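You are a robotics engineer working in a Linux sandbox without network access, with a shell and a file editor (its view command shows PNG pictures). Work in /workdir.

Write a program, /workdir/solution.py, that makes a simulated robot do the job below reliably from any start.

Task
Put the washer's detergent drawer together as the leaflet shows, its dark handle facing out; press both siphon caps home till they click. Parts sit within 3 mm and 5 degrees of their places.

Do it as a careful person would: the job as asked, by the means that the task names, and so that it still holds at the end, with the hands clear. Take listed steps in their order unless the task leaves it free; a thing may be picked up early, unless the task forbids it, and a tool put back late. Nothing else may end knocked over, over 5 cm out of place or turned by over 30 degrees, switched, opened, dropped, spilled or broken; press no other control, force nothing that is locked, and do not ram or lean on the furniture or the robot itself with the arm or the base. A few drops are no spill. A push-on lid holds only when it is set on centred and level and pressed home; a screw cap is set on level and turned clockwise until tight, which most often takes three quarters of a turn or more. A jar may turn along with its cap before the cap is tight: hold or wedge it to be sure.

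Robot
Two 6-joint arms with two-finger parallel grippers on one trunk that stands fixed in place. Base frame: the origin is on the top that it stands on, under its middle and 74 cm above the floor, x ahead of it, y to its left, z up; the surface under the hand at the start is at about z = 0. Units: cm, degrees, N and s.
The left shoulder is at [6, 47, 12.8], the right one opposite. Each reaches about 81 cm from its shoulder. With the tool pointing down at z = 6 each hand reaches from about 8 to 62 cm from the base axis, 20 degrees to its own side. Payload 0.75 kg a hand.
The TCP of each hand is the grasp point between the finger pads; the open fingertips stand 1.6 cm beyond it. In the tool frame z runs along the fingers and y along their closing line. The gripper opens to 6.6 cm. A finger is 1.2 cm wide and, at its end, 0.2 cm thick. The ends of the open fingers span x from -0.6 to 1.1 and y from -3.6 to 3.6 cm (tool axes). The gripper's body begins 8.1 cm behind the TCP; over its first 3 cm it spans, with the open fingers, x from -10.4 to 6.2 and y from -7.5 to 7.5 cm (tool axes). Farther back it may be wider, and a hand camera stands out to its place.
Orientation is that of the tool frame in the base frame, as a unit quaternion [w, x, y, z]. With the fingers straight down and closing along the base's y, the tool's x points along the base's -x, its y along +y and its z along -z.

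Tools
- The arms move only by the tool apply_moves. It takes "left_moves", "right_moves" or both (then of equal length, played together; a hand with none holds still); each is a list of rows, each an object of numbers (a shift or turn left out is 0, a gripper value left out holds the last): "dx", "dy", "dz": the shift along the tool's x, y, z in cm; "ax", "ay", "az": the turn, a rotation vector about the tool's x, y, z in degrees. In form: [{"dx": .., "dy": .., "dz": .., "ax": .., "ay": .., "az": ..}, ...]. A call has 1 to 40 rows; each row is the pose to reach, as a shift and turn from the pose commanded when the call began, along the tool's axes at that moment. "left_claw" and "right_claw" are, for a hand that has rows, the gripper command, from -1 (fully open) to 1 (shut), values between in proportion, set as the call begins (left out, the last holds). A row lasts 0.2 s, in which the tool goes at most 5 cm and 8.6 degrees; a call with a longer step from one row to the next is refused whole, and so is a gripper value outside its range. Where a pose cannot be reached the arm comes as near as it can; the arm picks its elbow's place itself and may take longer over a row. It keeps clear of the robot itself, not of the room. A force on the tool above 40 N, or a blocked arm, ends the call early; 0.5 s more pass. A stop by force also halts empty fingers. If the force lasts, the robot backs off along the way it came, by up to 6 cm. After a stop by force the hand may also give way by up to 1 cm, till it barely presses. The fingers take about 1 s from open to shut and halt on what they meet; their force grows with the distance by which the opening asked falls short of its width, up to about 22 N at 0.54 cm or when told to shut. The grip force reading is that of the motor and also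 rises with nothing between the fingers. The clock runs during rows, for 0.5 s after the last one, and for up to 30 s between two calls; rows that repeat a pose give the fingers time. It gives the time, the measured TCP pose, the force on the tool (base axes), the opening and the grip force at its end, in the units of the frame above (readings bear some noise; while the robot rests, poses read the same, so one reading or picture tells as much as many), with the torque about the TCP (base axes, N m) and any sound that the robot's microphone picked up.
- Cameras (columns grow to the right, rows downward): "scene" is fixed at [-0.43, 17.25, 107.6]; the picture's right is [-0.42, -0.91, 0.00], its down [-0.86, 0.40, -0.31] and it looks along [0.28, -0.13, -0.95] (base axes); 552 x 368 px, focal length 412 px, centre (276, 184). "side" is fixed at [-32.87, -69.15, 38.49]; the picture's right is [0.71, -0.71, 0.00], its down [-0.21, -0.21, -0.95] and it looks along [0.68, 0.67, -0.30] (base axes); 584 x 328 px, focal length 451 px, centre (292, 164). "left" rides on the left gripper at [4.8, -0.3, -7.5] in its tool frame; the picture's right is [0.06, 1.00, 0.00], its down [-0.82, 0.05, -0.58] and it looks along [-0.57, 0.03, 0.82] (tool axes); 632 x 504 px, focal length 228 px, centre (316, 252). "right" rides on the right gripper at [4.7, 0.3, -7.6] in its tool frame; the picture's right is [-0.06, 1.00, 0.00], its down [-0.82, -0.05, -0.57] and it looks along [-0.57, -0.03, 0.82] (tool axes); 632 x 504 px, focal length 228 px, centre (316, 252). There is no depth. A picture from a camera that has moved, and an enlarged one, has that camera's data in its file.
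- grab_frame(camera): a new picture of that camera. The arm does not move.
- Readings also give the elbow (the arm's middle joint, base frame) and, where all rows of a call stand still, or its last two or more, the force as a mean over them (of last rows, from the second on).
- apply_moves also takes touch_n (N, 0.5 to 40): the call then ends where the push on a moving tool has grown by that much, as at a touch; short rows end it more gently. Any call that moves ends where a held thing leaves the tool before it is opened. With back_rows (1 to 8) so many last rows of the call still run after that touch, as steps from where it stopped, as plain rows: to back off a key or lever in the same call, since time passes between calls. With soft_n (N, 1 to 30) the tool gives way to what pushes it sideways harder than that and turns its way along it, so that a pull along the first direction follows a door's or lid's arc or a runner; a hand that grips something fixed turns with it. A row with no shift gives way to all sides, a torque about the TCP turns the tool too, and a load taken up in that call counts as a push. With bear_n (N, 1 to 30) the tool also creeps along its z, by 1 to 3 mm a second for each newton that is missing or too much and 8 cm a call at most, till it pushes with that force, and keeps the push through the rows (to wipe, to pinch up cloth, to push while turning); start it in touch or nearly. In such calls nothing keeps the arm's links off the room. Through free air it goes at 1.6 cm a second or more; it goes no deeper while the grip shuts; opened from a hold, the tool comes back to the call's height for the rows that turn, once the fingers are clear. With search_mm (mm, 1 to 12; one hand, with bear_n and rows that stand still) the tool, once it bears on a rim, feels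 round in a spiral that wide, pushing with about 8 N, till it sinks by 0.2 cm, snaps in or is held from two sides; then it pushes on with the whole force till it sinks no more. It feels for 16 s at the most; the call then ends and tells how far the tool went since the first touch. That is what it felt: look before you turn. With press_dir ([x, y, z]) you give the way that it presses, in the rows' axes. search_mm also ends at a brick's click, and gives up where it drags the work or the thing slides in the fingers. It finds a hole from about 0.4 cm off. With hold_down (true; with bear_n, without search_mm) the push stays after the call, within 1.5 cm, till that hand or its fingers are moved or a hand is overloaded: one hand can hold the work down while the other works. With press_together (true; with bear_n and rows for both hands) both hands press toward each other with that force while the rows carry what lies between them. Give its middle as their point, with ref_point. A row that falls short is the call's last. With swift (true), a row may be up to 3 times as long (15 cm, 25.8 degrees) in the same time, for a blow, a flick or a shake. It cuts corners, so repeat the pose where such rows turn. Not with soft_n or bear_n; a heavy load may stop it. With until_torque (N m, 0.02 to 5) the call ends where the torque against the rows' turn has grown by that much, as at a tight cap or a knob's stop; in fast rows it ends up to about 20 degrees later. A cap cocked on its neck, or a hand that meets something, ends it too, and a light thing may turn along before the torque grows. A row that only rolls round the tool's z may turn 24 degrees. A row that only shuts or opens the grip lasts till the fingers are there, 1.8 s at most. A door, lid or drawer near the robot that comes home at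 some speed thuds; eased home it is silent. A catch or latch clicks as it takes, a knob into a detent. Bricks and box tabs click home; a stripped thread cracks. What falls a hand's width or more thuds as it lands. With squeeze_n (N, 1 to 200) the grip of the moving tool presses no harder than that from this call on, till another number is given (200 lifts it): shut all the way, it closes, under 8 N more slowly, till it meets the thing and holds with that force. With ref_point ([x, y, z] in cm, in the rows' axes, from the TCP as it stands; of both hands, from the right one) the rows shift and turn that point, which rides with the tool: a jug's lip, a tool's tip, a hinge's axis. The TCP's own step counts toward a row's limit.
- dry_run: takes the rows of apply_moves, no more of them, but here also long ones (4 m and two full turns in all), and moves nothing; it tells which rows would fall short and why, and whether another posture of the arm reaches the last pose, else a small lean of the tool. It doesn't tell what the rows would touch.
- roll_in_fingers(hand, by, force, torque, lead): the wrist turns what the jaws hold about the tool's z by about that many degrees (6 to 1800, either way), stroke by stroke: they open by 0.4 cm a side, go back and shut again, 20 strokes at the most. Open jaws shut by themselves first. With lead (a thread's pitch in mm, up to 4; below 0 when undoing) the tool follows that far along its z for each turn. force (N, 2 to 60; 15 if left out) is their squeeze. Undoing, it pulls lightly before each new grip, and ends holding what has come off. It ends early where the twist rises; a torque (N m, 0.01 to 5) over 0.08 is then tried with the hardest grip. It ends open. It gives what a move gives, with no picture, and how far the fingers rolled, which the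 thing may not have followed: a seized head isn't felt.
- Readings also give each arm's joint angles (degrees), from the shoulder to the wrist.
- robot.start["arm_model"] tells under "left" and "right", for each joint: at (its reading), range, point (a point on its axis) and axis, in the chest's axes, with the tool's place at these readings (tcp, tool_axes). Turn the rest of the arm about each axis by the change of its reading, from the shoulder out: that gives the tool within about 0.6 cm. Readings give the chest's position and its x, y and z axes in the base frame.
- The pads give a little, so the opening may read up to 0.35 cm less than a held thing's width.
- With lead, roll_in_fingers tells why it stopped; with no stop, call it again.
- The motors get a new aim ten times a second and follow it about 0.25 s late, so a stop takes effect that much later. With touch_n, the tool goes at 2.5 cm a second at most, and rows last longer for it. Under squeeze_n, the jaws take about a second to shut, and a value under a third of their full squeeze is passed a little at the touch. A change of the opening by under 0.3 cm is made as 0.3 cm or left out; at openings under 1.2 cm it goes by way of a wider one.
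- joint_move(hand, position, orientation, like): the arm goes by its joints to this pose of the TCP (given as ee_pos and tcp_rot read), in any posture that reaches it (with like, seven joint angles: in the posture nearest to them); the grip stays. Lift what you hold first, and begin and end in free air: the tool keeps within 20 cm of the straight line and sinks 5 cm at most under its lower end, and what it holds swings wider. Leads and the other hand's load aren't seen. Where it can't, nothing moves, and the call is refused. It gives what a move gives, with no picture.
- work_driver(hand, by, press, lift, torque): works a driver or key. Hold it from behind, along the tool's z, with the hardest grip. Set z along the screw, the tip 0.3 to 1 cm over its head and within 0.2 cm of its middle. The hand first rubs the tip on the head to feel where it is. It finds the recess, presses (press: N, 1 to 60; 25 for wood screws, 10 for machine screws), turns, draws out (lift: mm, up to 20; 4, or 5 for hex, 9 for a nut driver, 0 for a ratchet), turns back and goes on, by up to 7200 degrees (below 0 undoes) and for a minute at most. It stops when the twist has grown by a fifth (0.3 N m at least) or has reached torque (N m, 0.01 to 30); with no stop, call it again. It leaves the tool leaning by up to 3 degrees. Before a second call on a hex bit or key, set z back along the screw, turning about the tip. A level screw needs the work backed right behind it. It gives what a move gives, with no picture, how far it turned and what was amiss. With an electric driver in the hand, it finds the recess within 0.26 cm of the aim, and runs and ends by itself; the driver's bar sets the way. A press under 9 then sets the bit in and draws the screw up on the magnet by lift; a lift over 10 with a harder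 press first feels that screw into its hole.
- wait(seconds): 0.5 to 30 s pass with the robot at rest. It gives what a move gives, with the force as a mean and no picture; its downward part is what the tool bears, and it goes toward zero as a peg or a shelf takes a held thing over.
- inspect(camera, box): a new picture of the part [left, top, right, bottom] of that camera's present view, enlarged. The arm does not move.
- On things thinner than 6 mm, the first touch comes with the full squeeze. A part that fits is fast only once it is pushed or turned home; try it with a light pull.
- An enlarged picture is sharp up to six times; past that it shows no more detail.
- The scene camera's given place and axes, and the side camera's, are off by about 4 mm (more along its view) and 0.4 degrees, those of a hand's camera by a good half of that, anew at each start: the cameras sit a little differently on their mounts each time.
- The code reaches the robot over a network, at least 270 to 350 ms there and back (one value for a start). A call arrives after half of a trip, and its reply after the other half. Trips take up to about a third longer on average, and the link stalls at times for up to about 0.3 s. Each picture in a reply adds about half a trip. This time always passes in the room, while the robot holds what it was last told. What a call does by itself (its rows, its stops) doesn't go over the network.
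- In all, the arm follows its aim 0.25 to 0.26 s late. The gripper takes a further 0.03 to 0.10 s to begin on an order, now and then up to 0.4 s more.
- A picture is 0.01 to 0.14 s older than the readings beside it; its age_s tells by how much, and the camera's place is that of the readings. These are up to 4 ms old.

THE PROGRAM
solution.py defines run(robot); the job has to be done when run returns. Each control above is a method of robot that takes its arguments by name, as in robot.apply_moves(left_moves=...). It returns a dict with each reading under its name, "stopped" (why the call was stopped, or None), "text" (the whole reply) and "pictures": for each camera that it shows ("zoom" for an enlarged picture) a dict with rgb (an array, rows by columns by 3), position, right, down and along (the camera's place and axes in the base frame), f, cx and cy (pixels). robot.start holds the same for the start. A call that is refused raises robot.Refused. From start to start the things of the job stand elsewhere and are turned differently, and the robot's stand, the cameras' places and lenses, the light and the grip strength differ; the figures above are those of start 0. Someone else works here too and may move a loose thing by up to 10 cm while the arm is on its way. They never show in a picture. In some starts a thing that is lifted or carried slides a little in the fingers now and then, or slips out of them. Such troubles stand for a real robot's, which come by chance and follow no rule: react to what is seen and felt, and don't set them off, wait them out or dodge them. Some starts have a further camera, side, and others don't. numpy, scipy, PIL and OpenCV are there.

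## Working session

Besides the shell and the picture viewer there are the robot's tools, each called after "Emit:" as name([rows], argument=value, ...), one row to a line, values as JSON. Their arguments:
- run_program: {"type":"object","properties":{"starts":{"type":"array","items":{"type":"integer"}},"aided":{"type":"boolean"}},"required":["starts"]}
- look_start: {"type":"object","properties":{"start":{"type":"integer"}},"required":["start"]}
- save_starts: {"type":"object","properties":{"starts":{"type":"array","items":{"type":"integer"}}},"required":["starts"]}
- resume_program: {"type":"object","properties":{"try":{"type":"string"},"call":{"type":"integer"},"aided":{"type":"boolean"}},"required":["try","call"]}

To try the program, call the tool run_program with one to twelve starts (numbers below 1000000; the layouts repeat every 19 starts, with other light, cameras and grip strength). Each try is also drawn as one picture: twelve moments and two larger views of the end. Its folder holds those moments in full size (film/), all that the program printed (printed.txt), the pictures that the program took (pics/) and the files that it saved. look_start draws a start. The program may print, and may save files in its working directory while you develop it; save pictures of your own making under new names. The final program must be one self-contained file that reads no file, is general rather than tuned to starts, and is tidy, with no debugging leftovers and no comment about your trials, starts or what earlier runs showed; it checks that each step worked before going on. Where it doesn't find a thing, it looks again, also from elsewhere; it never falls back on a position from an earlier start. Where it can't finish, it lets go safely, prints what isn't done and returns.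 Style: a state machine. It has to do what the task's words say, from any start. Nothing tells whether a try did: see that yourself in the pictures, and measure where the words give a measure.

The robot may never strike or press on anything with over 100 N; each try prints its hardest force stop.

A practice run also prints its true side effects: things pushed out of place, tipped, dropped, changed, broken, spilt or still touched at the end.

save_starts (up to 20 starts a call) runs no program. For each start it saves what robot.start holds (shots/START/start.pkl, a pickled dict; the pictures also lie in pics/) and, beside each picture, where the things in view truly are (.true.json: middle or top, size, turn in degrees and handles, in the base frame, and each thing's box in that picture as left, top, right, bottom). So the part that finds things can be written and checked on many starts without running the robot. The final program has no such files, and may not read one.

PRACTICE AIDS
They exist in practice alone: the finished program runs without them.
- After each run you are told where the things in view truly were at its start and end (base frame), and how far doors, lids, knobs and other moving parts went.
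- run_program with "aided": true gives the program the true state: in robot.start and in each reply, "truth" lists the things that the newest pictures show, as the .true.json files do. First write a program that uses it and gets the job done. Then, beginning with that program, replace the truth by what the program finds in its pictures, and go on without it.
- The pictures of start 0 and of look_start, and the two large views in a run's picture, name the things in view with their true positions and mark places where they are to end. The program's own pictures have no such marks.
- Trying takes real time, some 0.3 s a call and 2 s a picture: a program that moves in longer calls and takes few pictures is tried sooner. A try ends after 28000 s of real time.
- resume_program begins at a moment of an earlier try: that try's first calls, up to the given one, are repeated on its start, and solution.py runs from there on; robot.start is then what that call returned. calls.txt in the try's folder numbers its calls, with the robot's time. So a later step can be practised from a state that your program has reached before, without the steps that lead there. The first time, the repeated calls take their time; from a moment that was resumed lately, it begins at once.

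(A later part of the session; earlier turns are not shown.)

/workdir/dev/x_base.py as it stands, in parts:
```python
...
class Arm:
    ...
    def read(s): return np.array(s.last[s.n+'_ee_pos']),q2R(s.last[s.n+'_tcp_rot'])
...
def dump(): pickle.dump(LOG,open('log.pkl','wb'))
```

```bash
cd /workdir; d=$(ls -d runs/* | tail -1); ls $d; python3 - <<E
import pickle
from PIL import Image,ImageDraw
L=pickle.load(open('$d/log.pkl','rb'))
ims=[(i,e) for i,e in enumerate(L) if e['tag']]
W=Image.new('RGB',(474*4,378*4))
for j,(i,e) in enumerate(ims[:16]):
    im=Image.fromarray(e['pic']['rgb']).resize((474,378),Image.LANCZOS); ImageDraw.Draw(im).text((5,5),f"{i} {e['tag']}",fill='red',font_size=20); W.paste(im,(j%4*474,j//4*378))
W.save('tmp/a.png')
ims=[(i,e) for i,e in enumerate(L) if not e['tag']]
W=Image.new('RGB',(379*5,302*4))
for j,(i,e) in enumerate(ims[:20]):
    im=Image.fromarray(e['pic']['rgb']).resize((379,302),Image.LANCZOS); ImageDraw.Draw(im).text((5,5),f"{i} {e['tag']}",fill='red',font_size=20); W.paste(im,(j%5*379,j//5*302))
W.save('tmp/b.png')
E
```

```text
calls.txt
film
film.png
log.pkl
pics
printed.txt
solution.py
```

View /workdir/tmp/a.png

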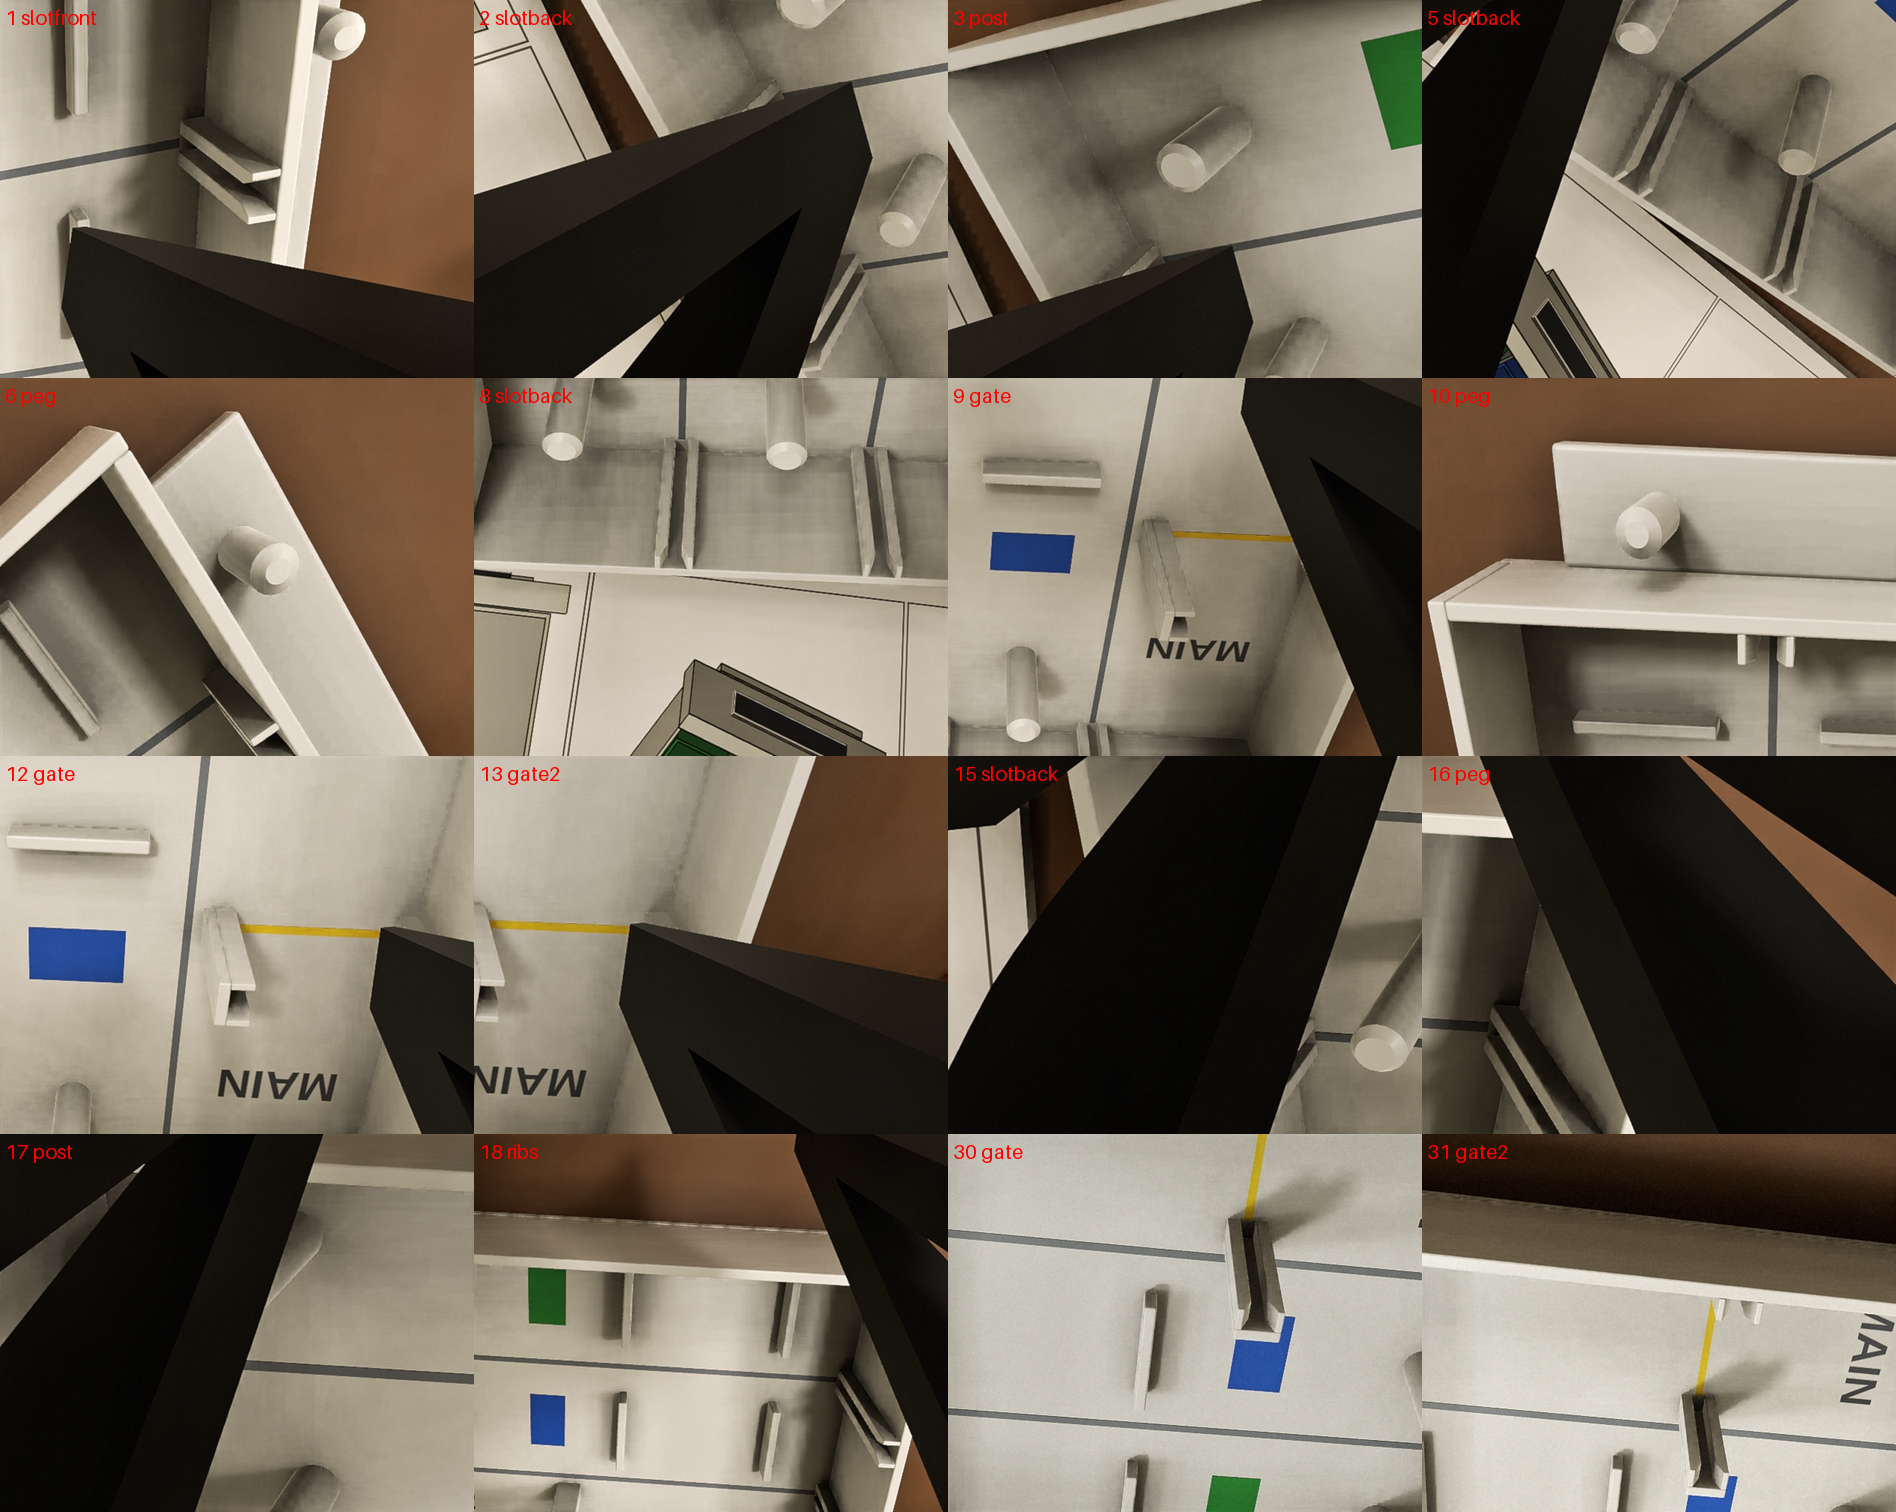

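View /workdir/tmp/b.png

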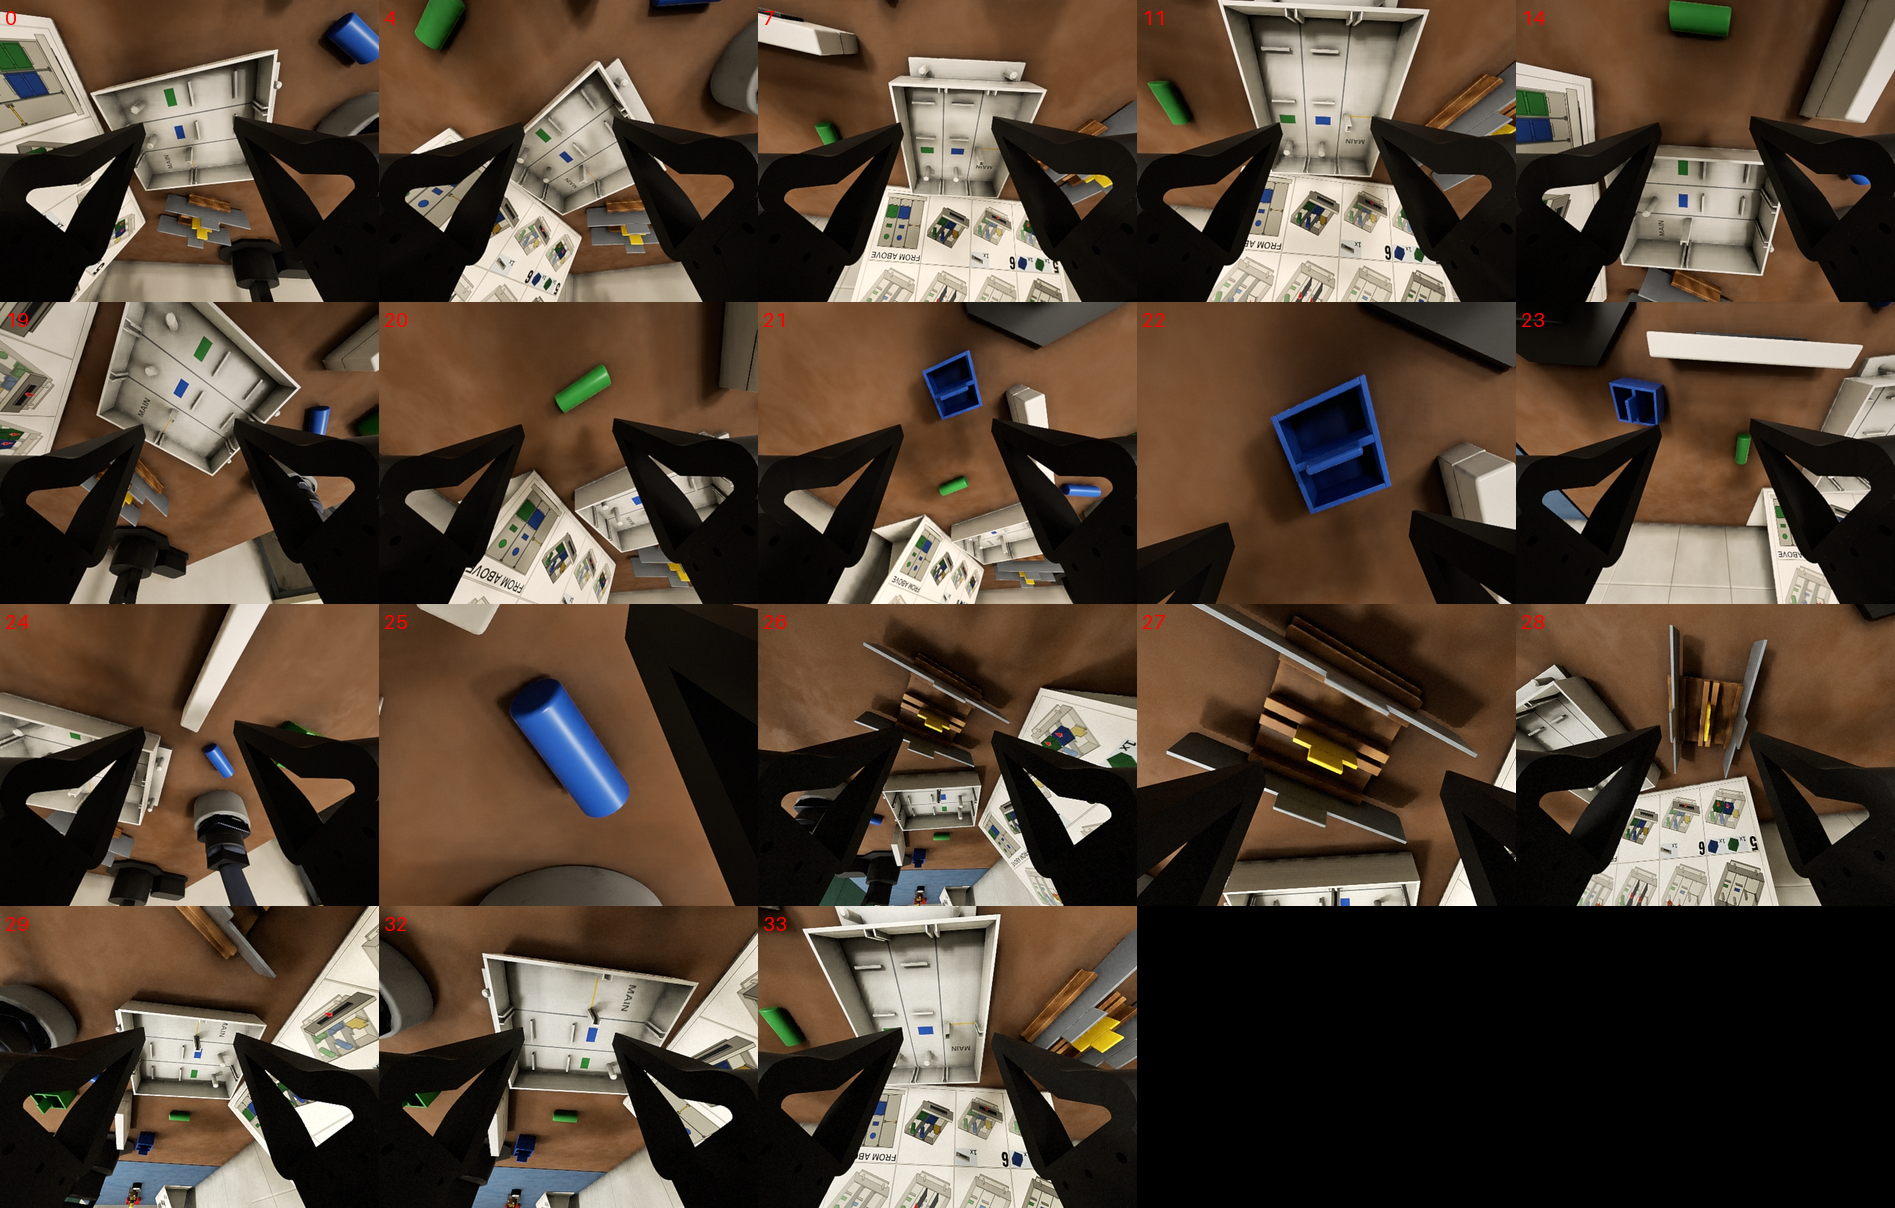

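```bash
cd /workdir; cat > dev/meas0.py <<'E'
import json,numpy as np,cv2
from scipy.spatial.transform import Rotation as Rot
c=json.load(open('runs/002_start1/pics/005_zoom.json'))
K=np.array([[c['f'],0,c['cx']],[0,c['f'],c['cy']],[0,0,1]])
R=np.array([c['right'],c['down'],c['along']]).T; p=np.array(c['position'])
def bp(u,v,z):
    d=R@np.linalg.solve(K,[u/1.6,v/1.6,1]); return p+d*(z-p[2])/d[2]
C=np.array([bp(*q,4.4) for q in [(219,124),(560,53),(652,433),(295,513)]])
o=C.mean(0); ex=(C[1]-C[0]+C[2]-C[3]); ex/=np.linalg.norm(ex); ey=np.cross([0,0,1],ex)
def loc(u,v,z): q=bp(u,v,z)-o; return np.round([q@ex,q@ey],2)
print(o,np.degrees(np.arctan2(ex[1],ex[0])))
for n,pts,z in [('rim',[(219,124),(560,53),(652,433),(295,513)],4.4),('blue',[(403,261),(452,251),(457,277),(408,288)],.3),('green',[(513,237),(562,227),(567,253),(518,263)],.3),
 ('lines',[(349,150),(416,478),(455,127),(527,452)],.3),('yel',[(279,319),(352,304)],.3),('ribs',[(409,326),(473,313),(520,302),(584,289),(433,440),(497,427),(546,415),(610,401)],.9),
 ('ledge',[(343,568),(632,506)],.4),('postbase',[(411,189),(520,165)],.3),('posttop',[(407,164),(518,140)],3.3),('peg',[(374,526),(584,478)],2.2)]:
    print(n,[list(map(float,loc(*q,z))) for q in pts])
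E
python3 dev/meas0.py
```

```text
[25.38522774 -0.67623696  4.4       ] -80.80954123214174
rim [[-8.43, 9.94], [8.43, 9.91], [8.4, -9.91], [-8.4, -9.94]]
blue [[-1.22, 2.61], [1.23, 2.58], [1.2, 1.19], [-1.26, 1.17]]
green [[4.32, 2.62], [6.79, 2.6], [6.73, 1.2], [4.27, 1.23]]
lines [[-2.69, 9.02], [-2.79, -8.38], [2.72, 9.05], [2.65, -8.31]]
yel [[-7.71, 1.01], [-4.09, 0.97]]
ribs [[-1.59, -0.99], [1.57, -1.03], [3.92, -0.99], [7.1, -1.04], [-1.61, -6.89], [1.5, -6.95], [3.92, -6.89], [7.06, -6.9]]
ledge [[-7.01, -11.94], [6.95, -12.08]]
postbase [[-0.09, 6.26], [5.46, 6.3]]
posttop [[-0.0, 6.33], [5.51, 6.35]]
peg [[-5.1, -10.76], [4.95, -10.71]]
```

```bash
cd /workdir; cat > dev/p10_geom.py <<'E'
# ----------------------------------------------------------------------------
# Poses: 4 x 4 matrices in cm; angles are degrees unless a name says otherwise
# ----------------------------------------------------------------------------

UP = np.array([0.0, 0.0, 1.0])


def unit(v):
    v = np.asarray(v, float)
    return v / np.maximum(np.linalg.norm(v, axis=-1, keepdims=True), 1e-12)


def pose(p=(0, 0, 0), R=None):
    T = np.eye(4)
    T[:3, 3] = p
    if R is not None:
        T[:3, :3] = R
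    return T


def shift(x=0.0, y=0.0, z=0.0):
    return pose((x, y, z))


def turn(axis, angle):
    c, s = math.cos(math.radians(angle)), math.sin(math.radians(angle))
    i, j = {"x": (1, 2), "y": (2, 0), "z": (0, 1)}[axis]
    T = np.eye(4)
    T[i, i], T[i, j], T[j, i], T[j, j] = c, -s, s, c
    return T


def inv(T):
    return pose(-T[:3, :3].T @ T[:3, 3], T[:3, :3].T)


def carry(T, points):
    return np.asarray(points, float) @ T[:3, :3].T + T[:3, 3]


def from_twist(v):
    """The pose for a shift (cm) and a rotation vector (radians)."""
    return pose(v[:3], cv2.Rodrigues(np.array(v[3:], float))[0])


def to_twist(T):
    return np.r_[T[:3, 3], Rotation.from_matrix(T[:3, :3]).as_rotvec()]


def gap(A, B):
    """The distance and the angle between two poses."""
    v = to_twist(inv(A) @ B)
    return float(np.linalg.norm(v[:3])), math.degrees(np.linalg.norm(v[3:]))


def yaw_of(T):
    return math.degrees(math.atan2(T[1, 0], T[0, 0]))


def wrap(angle):
    return (angle + 180.0) % 360.0 - 180.0


def angle_between(a, b):
    return math.degrees(math.acos(float(np.clip(unit(a) @ unit(b), -1, 1))))


def skew(v):
    return np.array([[0, -v[2], v[1]], [v[2], 0, -v[0]], [-v[1], v[0], 0]])


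def adjoint(T):
    A = np.zeros((6, 6))
    A[:3, :3] = A[3:, 3:] = T[:3, :3]
    A[:3, 3:] = skew(T[:3, 3]) @ T[:3, :3]
    return A


E
cat > dev/p00_head.py <<'E'
import itertools
import math

import cv2
import numpy as np
from scipy.spatial.transform import Rotation

E
cat > dev/p20_shapes.py <<'E'
# ----------------------------------------------------------------------------
# Shapes of the parts
# ----------------------------------------------------------------------------

def block(x0, x1, y0, y1, z0, z1):
    return np.array([[x0, y0, z0], [x1, y1, z1]], float)


def slab(x, y, size_x, size_y, z0, z1):
    return block(x - size_x / 2, x + size_x / 2, y - size_y / 2, y + size_y / 2, z0, z1)


class Shape:
    """A part of one colour, made of blocks and upright rods, with points along its edges.

    `blocks` give edges, `hiders` only hide what is behind them, `rods` are
    (x, y, radius, z0, z1) and `marks` are (block, face normal, colour) patches.
    """

    def __init__(self, colour, blocks=(), hiders=(), rods=(), marks=(), step=0.25):
        self.colour, self.rods, self.step = colour, list(rods), step
        self.solid = np.array(list(blocks) + list(hiders)).reshape(-1, 2, 3)
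        spans = [self.solid] + [slab(x, y, 2 * r, 2 * r, a, b)[None] for x, y, r, a, b in rods]
        corners = np.concatenate(spans).reshape(-1, 3)
        self.bounds = np.array([corners.min(0), corners.max(0)])
        found = [self._block_edges(b) for b in blocks] + [self._mark_edges(*m) for m in marks]
        found = [edge for edges in found for edge in edges]
        self.edges = [np.concatenate(c) for c in zip(*found)] if found else None

    def _line(self, box, axis, corner):
        count = max(2, round((box[1, axis] - box[0, axis]) / self.step))
        points = np.tile(corner, (count, 1))
        points[:, axis] = box[0, axis] + (np.arange(count) + 0.5) / count * (box[1, axis] - box[0, axis])
        return points

    def _filled(self, points):
        p = points[:, None]
        return ((p > self.solid[:, 0]) & (p < self.solid[:, 1])).all(2).any(1)

    def _block_edges(self, box):
        """Per outer edge: points, the normals of its two faces, and no mark colour."""
        for a, b, c in ((0, 1, 2), (1, 2, 0), (2, 0, 1)):
            for sb, sc in itertools.product((0, 1), (0, 1)):
                corner = np.zeros(3)
                corner[b], corner[c] = box[sb, b], box[sc, c]
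                n1, n2 = np.eye(3)[b] * (2 * sb - 1), np.eye(3)[c] * (2 * sc - 1)
                p = self._line(box, a, corner)
                p = p[~(self._filled(p + 0.02 * (n1 - n2)) | self._filled(p + 0.02 * (n2 - n1)))]
                yield p, np.tile(n1, (len(p), 1)), np.tile(n2, (len(p), 1)), np.full(len(p), "", "U6")

    def _mark_edges(self, box, normal, colour):
        """Per side of a patch: points, its normal, the way out of it, and its colour."""
        c = int(np.argmax(np.abs(normal)))
        for a, b in itertools.permutations([i for i in range(3) if i != c]):
            if box[1, a] - box[0, a] < 0.5:
                continue
            for sb in (0, 1):
                corner = np.zeros(3)
                corner[b], corner[c] = box[sb, b], box[int(normal[c] > 0), c]
                p = self._line(box, a, corner)
                out = np.eye(3)[b] * (2 * sb - 1)
                yield p, np.tile(normal, (len(p), 1)), np.tile(out, (len(p), 1)), np.full(len(p), colour, "U6")

    def outline(self, eye):
        """Edges facing an eye: points, tangents, ways outward, kinds and colours.

        The kind is 0 at an outline, 1 at a crease under a top face and 2 at a mark.
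        """
        found = []
        if self.edges is not None:
            p, n1, n2, mark = self.edges
            ray = unit(eye - p)
            f1, f2 = (ray * n1).sum(1), (ray * n2).sum(1)
            is_mark = mark != ""
            crease = (np.minimum(f1, f2) > 0) & ~is_mark
            swap = np.where(crease, n2[:, 2] > 0.5, (f2 > f1) & ~is_mark)
            face, out = np.where(swap[:, None], n2, n1), np.where(swap[:, None], n1, n2)
            facing = np.where(swap, f2, f1)
            keep = (facing > 0.1) & ~(crease & ((face[:, 2] < 0.5) | (np.minimum(f1, f2) < 0.08)))
            kind = np.where(is_mark, 2, crease.astype(int))
            colour = np.where(is_mark, mark, self.colour)
            found.append([v[keep] for v in (p, np.cross(n1, n2), out, kind, colour)])
        for rod in self.rods:
            p, tangent, out = self._rod_outline(rod, eye)
            found.append([p, tangent, out, np.zeros(len(p), int), np.full(len(p), self.colour, "U6")])
        return [np.concatenate(c) for c in zip(*found)]

    def _rod_outline(self, rod, eye):
        x, y, r, z0, z1 = rod
        axis = np.array([x, y, 0.0])
        away = eye - axis
        heading = math.atan2(away[1], away[0])
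        half = math.acos(min(1.0, r / max(math.hypot(away[0], away[1]), 1e-6)))
        pieces = []
        heights = np.arange(z0 + 0.3, z1 - 0.25, self.step / 2)
        for a in (heading - half, heading + half) if half > 0 else ():
            out = np.tile([math.cos(a), math.sin(a), 0.0], (len(heights), 1))
            pieces.append((axis + r * out + heights[:, None] * UP, np.tile(UP, (len(heights), 1)), out))
        a = np.arange(0, 2 * math.pi, self.step / 2 / r)
        radial = np.c_[np.cos(a), np.sin(a), 0 * a]
        for z, sign in ((z0, -1), (z1, 1)):
            p = axis + r * radial + z * UP
            side_seen, end_seen = ((eye - p) * radial).sum(1) > 0, sign * (eye[2] - z) > 0
            keep = side_seen != end_seen
            out = unit(radial + sign * UP)
            pieces.append(((p - BEVEL * out)[keep], np.cross(UP, radial)[keep], out[keep]))
        return [np.concatenate(c) for c in zip(*pieces)]

    def hit(self, eye, points):
        """How far toward each point, as a fraction of the way, a ray from the eye meets the shape."""
        ray = points - eye
        ray = np.where(np.abs(ray) < 1e-9, 1e-9, ray)
        first = np.full(len(points), np.inf)
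        for lo, hi in self.solid:
            a, b = (lo - eye) / ray, (hi - eye) / ray
            enter, leave = np.minimum(a, b).max(1), np.maximum(a, b).min(1)
            first = np.where((enter < leave) & (enter > 0), np.minimum(first, enter), first)
        for x, y, r, z0, z1 in self.rods:
            e = eye[:2] - (x, y)
            qa, qb = (ray[:, :2] ** 2).sum(1), ray[:, :2] @ e
            root = np.sqrt(np.maximum(qb ** 2 - qa * (e @ e - (r - 0.03) ** 2), 0))
            a, b = (z0 + 0.05 - eye[2]) / ray[:, 2], (z1 - 0.05 - eye[2]) / ray[:, 2]
            enter = np.maximum((-qb - root) / qa, np.minimum(a, b))
            leave = np.minimum((-qb + root) / qa, np.maximum(a, b))
            first = np.where((enter < leave) & (enter > 0), np.minimum(first, enter), first)
        return first


BEVEL = 0.04
FLOOR, RIM = 0.4, 4.4
DIVIDER_X, BAY_X, POST_Y, POST_TOP = 2.75, {"blue": 0.0, "green": 5.5}, 6.3, 3.4
INSERT_Y, GATE_X, GATE_Y, PEG_Y = -3.95, -5.7, 1.0, -11.0


def drawer_shape():
    """Origin under the middle of the tub; y runs from the front to the back."""
    tub = [block(-8.5, -8.2, -10, 10, 0, RIM), block(8.2, 8.5, -10, 10, 0, RIM),
           block(-8.2, 8.2, -10, -9.7, 0, RIM), block(-8.2, 8.2, 9.7, 10, 0, RIM),
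           block(-7, 7, -12.1, -10, 0, FLOOR)]
    hiders = [block(-8.2, 8.2, -9.7, 9.7, 0, FLOOR), slab(-3.4, GATE_Y, 0.8, 1.0, 0, RIM),
              slab(-7.9, GATE_Y, 0.6, 1.0, 0, RIM)]
    hiders += [slab(x, y, 1.0, 0.6, 0, RIM - 0.05) for x in (-DIVIDER_X, DIVIDER_X) for y in (-9.4, 9.4)]
    hiders += [slab(x, POST_Y, 1.0, 1.0, 0, POST_TOP) for x in BAY_X.values()]
    hiders += [slab(x, INSERT_Y + y, 3.2, 0.3, 0, 1.0) for x in BAY_X.values() for y in (-2.95, 2.95)]
    hiders += [slab(x, PEG_Y, 0.9, 0.9, 0, 2.2) for x in (-5, 5)]
    marks = [(slab(x, 1.9, 2.4, 1.4, 0, FLOOR + 0.01), UP, colour) for colour, x in BAY_X.items()]
    marks += [(slab(x, 0, 0.2, 17.6, 0, FLOOR + 0.01), UP, "line") for x in (-DIVIDER_X, DIVIDER_X)]
    marks += [(slab(GATE_X, GATE_Y, 3.4, 0.2, 0, FLOOR + 0.01), UP, "yellow")]
    return Shape("white", tub, hiders, marks=marks, step=0.3)


def plate_shape(colour, length, tab, step):
    return Shape(colour, [slab(0, 0, length, 0.3, 0, 4.0), slab(0, 0, tab, 0.3, 4.0, 5.8)], step=step)


def insert_shape(colour):
    walls = [slab(x, 0, 0.25, 5.4, 0, 4.0) for x in (-2.325, 2.325)]
    walls += [slab(0, y, 4.4, 0.25, 0, 4.0) for y in (-2.575, 2.575)]
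    hiders = [slab(0, 0, 4.4, 4.9, 0, 0.3), slab(0, 0, 4.4, 0.4, 0, 4.0)]
    return Shape(colour, walls + [slab(0, 0, 3.0, 0.4, 4.0, 5.8)], hiders, step=0.15)


def fascia_shape():
    """The handle is on the side of -y."""
    handle = block(-5.5, 5.5, -1.3, -0.9, 2.5, 4.0)
    return Shape("white", [slab(0, 0, 19.0, 1.8, 0, 6.0)], [handle])


def cap_shape(colour):
    """Origin in the middle of the mouth; z runs to the closed end."""
    return Shape(colour, rods=[(0, 0, CAP_RADIUS, 0, CAP_LENGTH)], step=0.2)


CAP_RADIUS, CAP_LENGTH = 1.05, 5.6


E
cat > dev/p30_vision.py <<'E'
# ----------------------------------------------------------------------------
# Seeing: shapes are fitted to the edges in pictures
# ----------------------------------------------------------------------------

def ramp(x, low, high):
    return np.clip((x - low) / (high - low), 0.0, 1.0)


def likeness(rgb, colour):
    """How much each pixel looks like a paint, from 0 to 1."""
    r, g, b = np.moveaxis(np.log(rgb + 8.0), -1, 0)
    if colour == "blue":
        return ramp(b - r, 0.25, 0.6) * ramp(b - g, 0.1, 0.35)
    if colour == "green":
        return ramp(g - r, 0.12, 0.4) * ramp(g - b, 0.2, 0.5)
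    if colour == "yellow":
        return ramp(g - b, 0.5, 0.9) * ramp(r - g, 0.42, 0.3) * ramp(r - g, -0.15, -0.05)
    neutral = ramp(r - b, 0.62, 0.4) * ramp(r - b, -0.5, -0.3) * ramp(g - r, 0.25, 0.12)
    if colour == "white":
        return neutral * ramp(g, math.log(50), math.log(80))
    if colour == "grey":
        return neutral * ramp(g, math.log(32), math.log(48))
    if colour == "dark":
        return ramp(rgb.max(-1), 50, 30)
    return np.ones_like(r)


class Node:
    """Something with a pose: a camera, or a part with its shape."""

    def __init__(self, T, shape=None):
        self.T, self.shape = T.copy(), shape


class View:
    """A picture; `camera` is the node of the camera that took it."""

    def __init__(self, picture, camera=None, blind=None):
        self.rgb = picture["rgb"].astype(np.float32)
        self.f, self.centre = picture["f"], np.array([picture["cx"], picture["cy"]]) - 0.5
        u, _, vt = np.linalg.svd(np.array([picture[k] for k in ("right", "down", "along")]).T)
        self.told = pose(picture["position"], u @ vt)
        self.camera = camera or Node(self.told)
        self.size = np.array(self.rgb.shape[1::-1])
        self.soft = cv2.GaussianBlur(self.rgb, (0, 0), 0.7)
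        self.blind = np.zeros(self.rgb.shape[:2], np.float32) if blind is None else blind

    def project(self, in_camera):
        return self.f * in_camera[..., :2] / np.maximum(in_camera[..., 2:], 0.5) + self.centre

    def pixels(self, points):
        return self.project(carry(inv(self.camera.T), points))

    def rays(self, pixels):
        flat = (np.asarray(pixels, float) - self.centre) / self.f
        return np.concatenate([flat, np.ones_like(flat[..., :1])], -1) @ self.camera.T[:3, :3].T

    def on_level(self, pixels, z):
        """Where the rays through pixels cross the height z."""
        rays, eye = self.rays(pixels), self.camera.T[:3, 3]
        return eye + rays * (z - eye[2]) / np.minimum(rays[..., 2:], -1e-3)

    def sample(self, image, pixels, outside=0):
        grid = pixels.reshape(len(pixels), -1, 2).astype(np.float32)
        values = cv2.remap(image, grid, None, cv2.INTER_LINEAR, borderValue=(outside,) * 3)
        return values.reshape(pixels.shape[:-1] + image.shape[2:])


class Edges:
    """The edges of a part that a view should show, and where it shows such edges."""

    def __init__(self, view, part, others=()):
        self.view, self.part = view, part
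        to_camera = inv(view.camera.T) @ part.T
        eye = inv(to_camera)[:3, 3]
        p, tangent, out, kind, colour = part.shape.outline(eye)
        c = carry(to_camera, p)
        u = view.project(c)
        along = view.project(carry(to_camera, p + 0.01 * tangent)) - u
        stretch = np.linalg.norm(along, axis=1) / 0.01 * c[:, 2] / view.f
        n = unit(along[:, ::-1] * (1, -1))
        n *= np.sign(((view.project(carry(to_camera, p + 0.01 * out)) - u) * n).sum(1))[:, None]
        keep = (c[:, 2] > 2) & (u > 3).all(1) & (u < view.size - 4).all(1) & (stretch > 0.25)
        keep &= part.shape.hit(eye, p) > 1 - 0.12 / np.maximum(c[:, 2], 1)
        for other in others:
            if other is not part:
                to_other = inv(other.T) @ part.T
                keep &= other.shape.hit(carry(to_other, eye), carry(to_other, p)) > 1
        self.p, self.u, self.n, self.kind, self.colour = (v[keep] for v in (p, u, n, kind, colour))
        self.scale = view.f / c[keep, 2]
        beyond = view.rays(self.u + self.n * np.maximum(2.5, 0.08 * self.scale)[:, None]) @ part.T[:3, :3]
        self.alone = np.isinf(part.shape.hit(eye, eye + beyond)) & (self.kind == 0)

    def search(self, reach, most=4):
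        """Look `reach` pixels to each side of every point and keep the best few edges."""
        if not len(self.p):
            self.found, self.weight = np.zeros((2, 0, most))
            return self
        view, pad = self.view, 3
        s = np.arange(-math.ceil(reach) - pad, math.ceil(reach) + pad + 1.0)
        line = self.u[:, None] + s[None, :, None] * self.n[:, None]
        side = self.n[:, None, ::-1] * (1, -1)
        rgb = sum(view.sample(view.soft, line + k * side) for k in (-1.5, 0, 1.5)) / 3
        hidden = view.sample(view.blind, line, outside=1) > 0.05
        hidden |= view.sample(np.zeros_like(view.blind), line, outside=1) > 0.05
        slope = np.gradient(rgb, axis=1)
        fall = -slope.mean(2)
        inner, outer = np.roll(rgb, 2, 1), np.roll(rgb, -2, 1)
        inside, outside = np.zeros((2,) + fall.shape)
        for colour in set(self.colour):
            rows = self.colour == colour
            inside[rows], outside[rows] = likeness(inner[rows], colour), likeness(outer[rows], colour)
        strength = np.sqrt((slope ** 2).mean(2))
        white, line_mark = (self.colour == "white")[:, None], (self.colour == "line")[:, None]
        plain = white | (self.colour == "grey")[:, None]
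        crease, alone = (self.kind == 1)[:, None], self.alone[:, None]
        fits = np.where(crease, fall > 0, 1.0) * inside
        fits = np.where(white & ~crease, np.maximum(fall > 0, alone * (1 - outside)) * inside, fits)
        fits = np.where(~plain & (alone | (self.kind == 2)[:, None]), np.clip(2 * (inside - outside), 0, 1), fits)
        fits = np.where(line_mark, (fall < 0) * likeness(outer, "white"), fits)
        left, right = np.roll(strength, 1, 1), np.roll(strength, -1, 1)
        peak = (strength >= left) & (strength > right) & ~(hidden | np.roll(hidden, 2, 1) | np.roll(hidden, -2, 1))
        contrast = strength / (rgb.mean(2) + 40)
        weight = peak * fits * ramp(contrast, 0.006, 0.05)
        weight[:, :pad] = weight[:, -pad:] = 0
        offset = s + 0.5 * (left - right) / np.minimum(left - 2 * strength + right, -1e-6)
        best = np.argsort(-weight * (1 + contrast), axis=1)[:, :most]
        self.found, self.weight = np.take_along_axis(offset, best, 1), np.take_along_axis(weight, best, 1)
        self.open = ~hidden[:, len(s) // 2 - 2:len(s) // 2 + 3].any(1)
        return self

    def misfit(self):
        """For the present poses: pixels to each edge found, and their slopes for part and camera."""
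        to_camera = inv(self.view.camera.T) @ self.part.T
        c = carry(to_camera, self.p)
        moved = ((self.view.project(c) - self.u) * self.n).sum(1)
        g = np.c_[self.n, -(self.n * c[:, :2]).sum(1) / c[:, 2]] * (self.view.f / c[:, 2:])
        h = g @ to_camera[:3, :3]
        return self.found - moved[:, None], np.c_[h, np.cross(self.p, h)], -np.c_[g, np.cross(c, g)]

    def sharpness(self):
        """The spread, in pixels, of well-fitted edges."""
        return np.hypot(0.6, 0.02 * self.scale)

    def support(self):
        """How many of the points that can be seen lie on an edge, and how many can be seen."""
        if not len(self.p):
            return 0.0, 0
        near = np.abs(self.misfit()[0]) < 2 * self.sharpness()[:, None]
        return float((np.minimum(2 * self.weight, 1) * near).max(1)[self.open].sum()), int(self.open.sum())


class Tie:
    """What is known beforehand of a node's pose, in the frame of `base` if there is one."""

    def __init__(self, node, cm, degrees, T=None, base=None):
        self.node, self.base = node, base
        self.T = T if T is not None else node.T.copy() if base is None else inv(base.T) @ node.T
        self.sigma = np.r_[np.broadcast_to(cm, 3), np.radians(np.broadcast_to(degrees, 3))]


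def relax(edges, ties, nodes, spread, rounds=3):
    """Move the nodes so that the edges fit; returns the covariance of their poses."""
    slot = {id(node): slice(6 * i, 6 * i + 6) for i, node in enumerate(nodes)}

    def add(blocks, wanted, weight):
        J = np.zeros((len(wanted), len(b)))
        for node, part in blocks:
            if id(node) in slot:
                J[:, slot[id(node)]] = part
        H[:] += J.T @ (J * weight[:, None])
        b[:] += J.T @ (wanted * weight)

    for _ in range(rounds):
        H, b = 1e-6 * np.eye(6 * len(nodes)), np.zeros(6 * len(nodes))
        for e in edges:
            if len(e.p):
                miss, by_part, by_camera = e.misfit()
                sigma = np.maximum(spread, e.sharpness())
                share = e.weight * np.exp(-0.5 * (miss / sigma[:, None]) ** 2)
                total = share.sum(1)
                wanted = (share * miss).sum(1) / np.maximum(total, 1e-9)
                weight = 0.25 * total / (total + 0.2) / sigma ** 2
                add([(e.part, by_part), (e.view.camera, by_camera)], wanted, weight)
        for tie in ties:
            now = tie.node.T if tie.base is None else inv(tie.base.T) @ tie.node.T
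            blocks = [(tie.node, np.eye(6)), (tie.base, -adjoint(inv(now)))]
            add(blocks, -to_twist(inv(tie.T) @ now), tie.sigma ** -2.0)
        step = np.linalg.solve(H, b)
        for node in nodes:
            node.T = node.T @ from_twist(step[slot[id(node)]])
    return np.linalg.inv(H)


def fit(pairs, ties, others=(), reach=8.0):
    """Fit the tied nodes to (view, part) pairs, from `reach` pixels off down to a fraction of one."""
    nodes = list({id(tie.node): tie.node for tie in ties}.values())
    while True:
        edges = [Edges(view, part, others).search(max(reach, 4)) for view, part in pairs]
        for spread in (reach / 2, reach / 3, reach / 4):
            covariance = relax(edges, ties, nodes, spread)
        if reach <= 3:
            return edges, covariance
        reach = max(3, reach / 2.5)


E
cat > dev/lib.py <<'E'
import glob,os,pickle,sys,json,time
from PIL import Image,ImageDraw
_d=os.path.dirname(os.path.abspath(__file__))
for _f in sorted(glob.glob(_d+'/p[0-9][0-9]_*.py')):
    exec(compile(open(_f).read(),_f,'exec'))
np.set_printoptions(precision=2,suppress=True,linewidth=170)
def draw(view,edges,k=2,text='',crop=None):
    im=cv2.resize(view.rgb.clip(0,255).astype(np.uint8),None,fx=k,fy=k,interpolation=cv2.INTER_CUBIC)
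    for e in edges:
        if e.view is not view or not len(e.p): continue
        u=view.pixels(carry(e.part.T,e.p))
        if hasattr(e,'found'):
            ok=((np.abs(e.misfit()[0])<2*e.sharpness()[:,None])*e.weight).max(1)>0.2; op=e.open
        else: ok=op=np.ones(len(u),bool)
        for q,o,v in zip(u,ok,op):
            cv2.circle(im,tuple(np.round(((q+.5)*k-.5)*16).astype(int)),16,(0,255,255) if o else (255,0,0) if v else (255,0,255),-1,cv2.LINE_AA,4)
    if crop is not None: im=np.ascontiguousarray(im[int(crop[1]*k):int(crop[3]*k),int(crop[0]*k):int(crop[2]*k)])
    if text: cv2.putText(im,text,(5,20),0,0.6,(255,255,0),2)
    return im
def sheet(ims,cols,out='tmp/a.png',w=None):
    if w: ims=[cv2.resize(i,(w,int(i.shape[0]*w/i.shape[1])),interpolation=cv2.INTER_AREA) for i in ims]
    h=max(i.shape[0] for i in ims); w=max(i.shape[1] for i in ims); rows=(len(ims)+cols-1)//cols
    W=np.zeros((h*rows,w*cols,3),np.uint8)
    for j,i in enumerate(ims): W[j//cols*h:j//cols*h+i.shape[0],j%cols*w:j%cols*w+i.shape[1]]=i
    Image.fromarray(W).save(out)
def wire(view,T,boxes,im,k,col=(255,0,0)):
    for b in boxes:
        c=np.array([[b[i,0],b[j,1],b[l,2]] for i in (0,1) for j in (0,1) for l in (0,1)])
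        u=((view.pixels(carry(T,c))+.5)*k-.5)*16
        for i in range(8):
            for m in (1,2,4):
                if not i&m: cv2.line(im,tuple(u[i].astype(int)),tuple(u[i|m].astype(int)),col,1,cv2.LINE_AA,4)
def darkmask(rgb):
    m=(cv2.GaussianBlur(rgb.astype(np.float32),(0,0),1).max(2)<42).astype(np.uint8)
    m=cv2.morphologyEx(m,cv2.MORPH_OPEN,np.ones((7,7),np.uint8))
    return cv2.dilate(m,np.ones((7,7),np.uint8)).astype(np.float32)
E
cat > dev/t1.py <<'E'
from lib import *
L=pickle.load(open('runs/005_start1/log.pkl','rb'))
D=Node(shift(23.5,-0.2)@turn('z',-81)@shift(0,1.05),drawer_shape())
ims=[];out={}
for i in [0,4,7,11,14,19,26,29,32,33]:
    v=View(L[i]['pic'],blind=darkmask(L[i]['pic']['rgb']))
    t=time.time()
    ed,cov=fit([(v,D)],[Tie(v.camera,1,4)],reach=24)
    w=to_twist(inv(v.told)@v.camera.T); Rt=v.told[:3,:3]
    print(i,ed[0].support(),Rt@w[:3],np.degrees(Rt@w[3:]),L[i]['read'][L[i]['cam']+'_joint angles'],round(time.time()-t,2))
    ims.append(draw(v,ed,1,str(i))); out[i]=v.camera.T
sheet(ims[:9],3)
pickle.dump(out,open('tmp/cams.pkl','wb'))
E
python3 dev/t1.py
```

```text
0 (543.027867347002, 579) [-0.09  0.3   0.15] [ 0.07 -2.38  1.31] [66.9, 20.7, 0.0, 81.1, -0.7, 79.1, -22.7] 0.05
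4 (569.7895044982433, 606) [-0.03  0.26 -0.06] [ 0.29 -2.54  1.45] [70.3, 14.7, 0.0, 92.1, -0.7, 75.2, 10.2] 0.05
7 (680.0282546319067, 752) [0.04 0.24 0.05] [ 0.38 -2.15  1.34] [76.7, 19.3, 0.0, 83.3, -0.6, 78.2, 63.4] 0.05
11 (665.1611623764038, 691) [0.02 0.31 0.04] [ 0.01 -2.24  1.08] [71.5, 29.2, 0.0, 67.5, -0.7, 83.9, 58.0] 0.04
14 (577.1718325614929, 585) [-0.09  0.44  0.17] [-0.   -2.13  1.72] [66.4, 21.5, 0.0, 89.3, -9.7, 83.5, -34.6] 0.04
19 (627.9299908280373, 641) [-0.22  0.37  0.35] [ 0.06 -2.38  0.85] [69.0, 31.0, 0.0, 60.7, -0.7, 88.9, -65.2] 0.04
26 (669.7765735685825, 722) [-0.83 -0.15 -0.31] [-1.73 -1.9   3.25] [49.7, -13.8, 0.0, 119.5, -0.7, 73.9, -39.9] 0.05
29 (622.1629828185035, 655) [-0.95 -0.35 -0.27] [-1.93 -1.33  3.12] [66.9, 9.7, 0.0, 93.1, -1.1, 77.7, -13.6] 0.04
32 (528.8888764381409, 575) [-1.   -0.34 -0.33] [-2.04 -1.25  3.13] [69.9, 21.7, 0.0, 81.6, -1.1, 77.6, -10.9] 0.04
33 (670.405833363533, 705) [-0.76 -0.7  -0.22] [-2.16 -1.15  3.16] [69.9, 21.8, 0.0, 78.6, -0.8, 81.0, 69.5] 0.04
```

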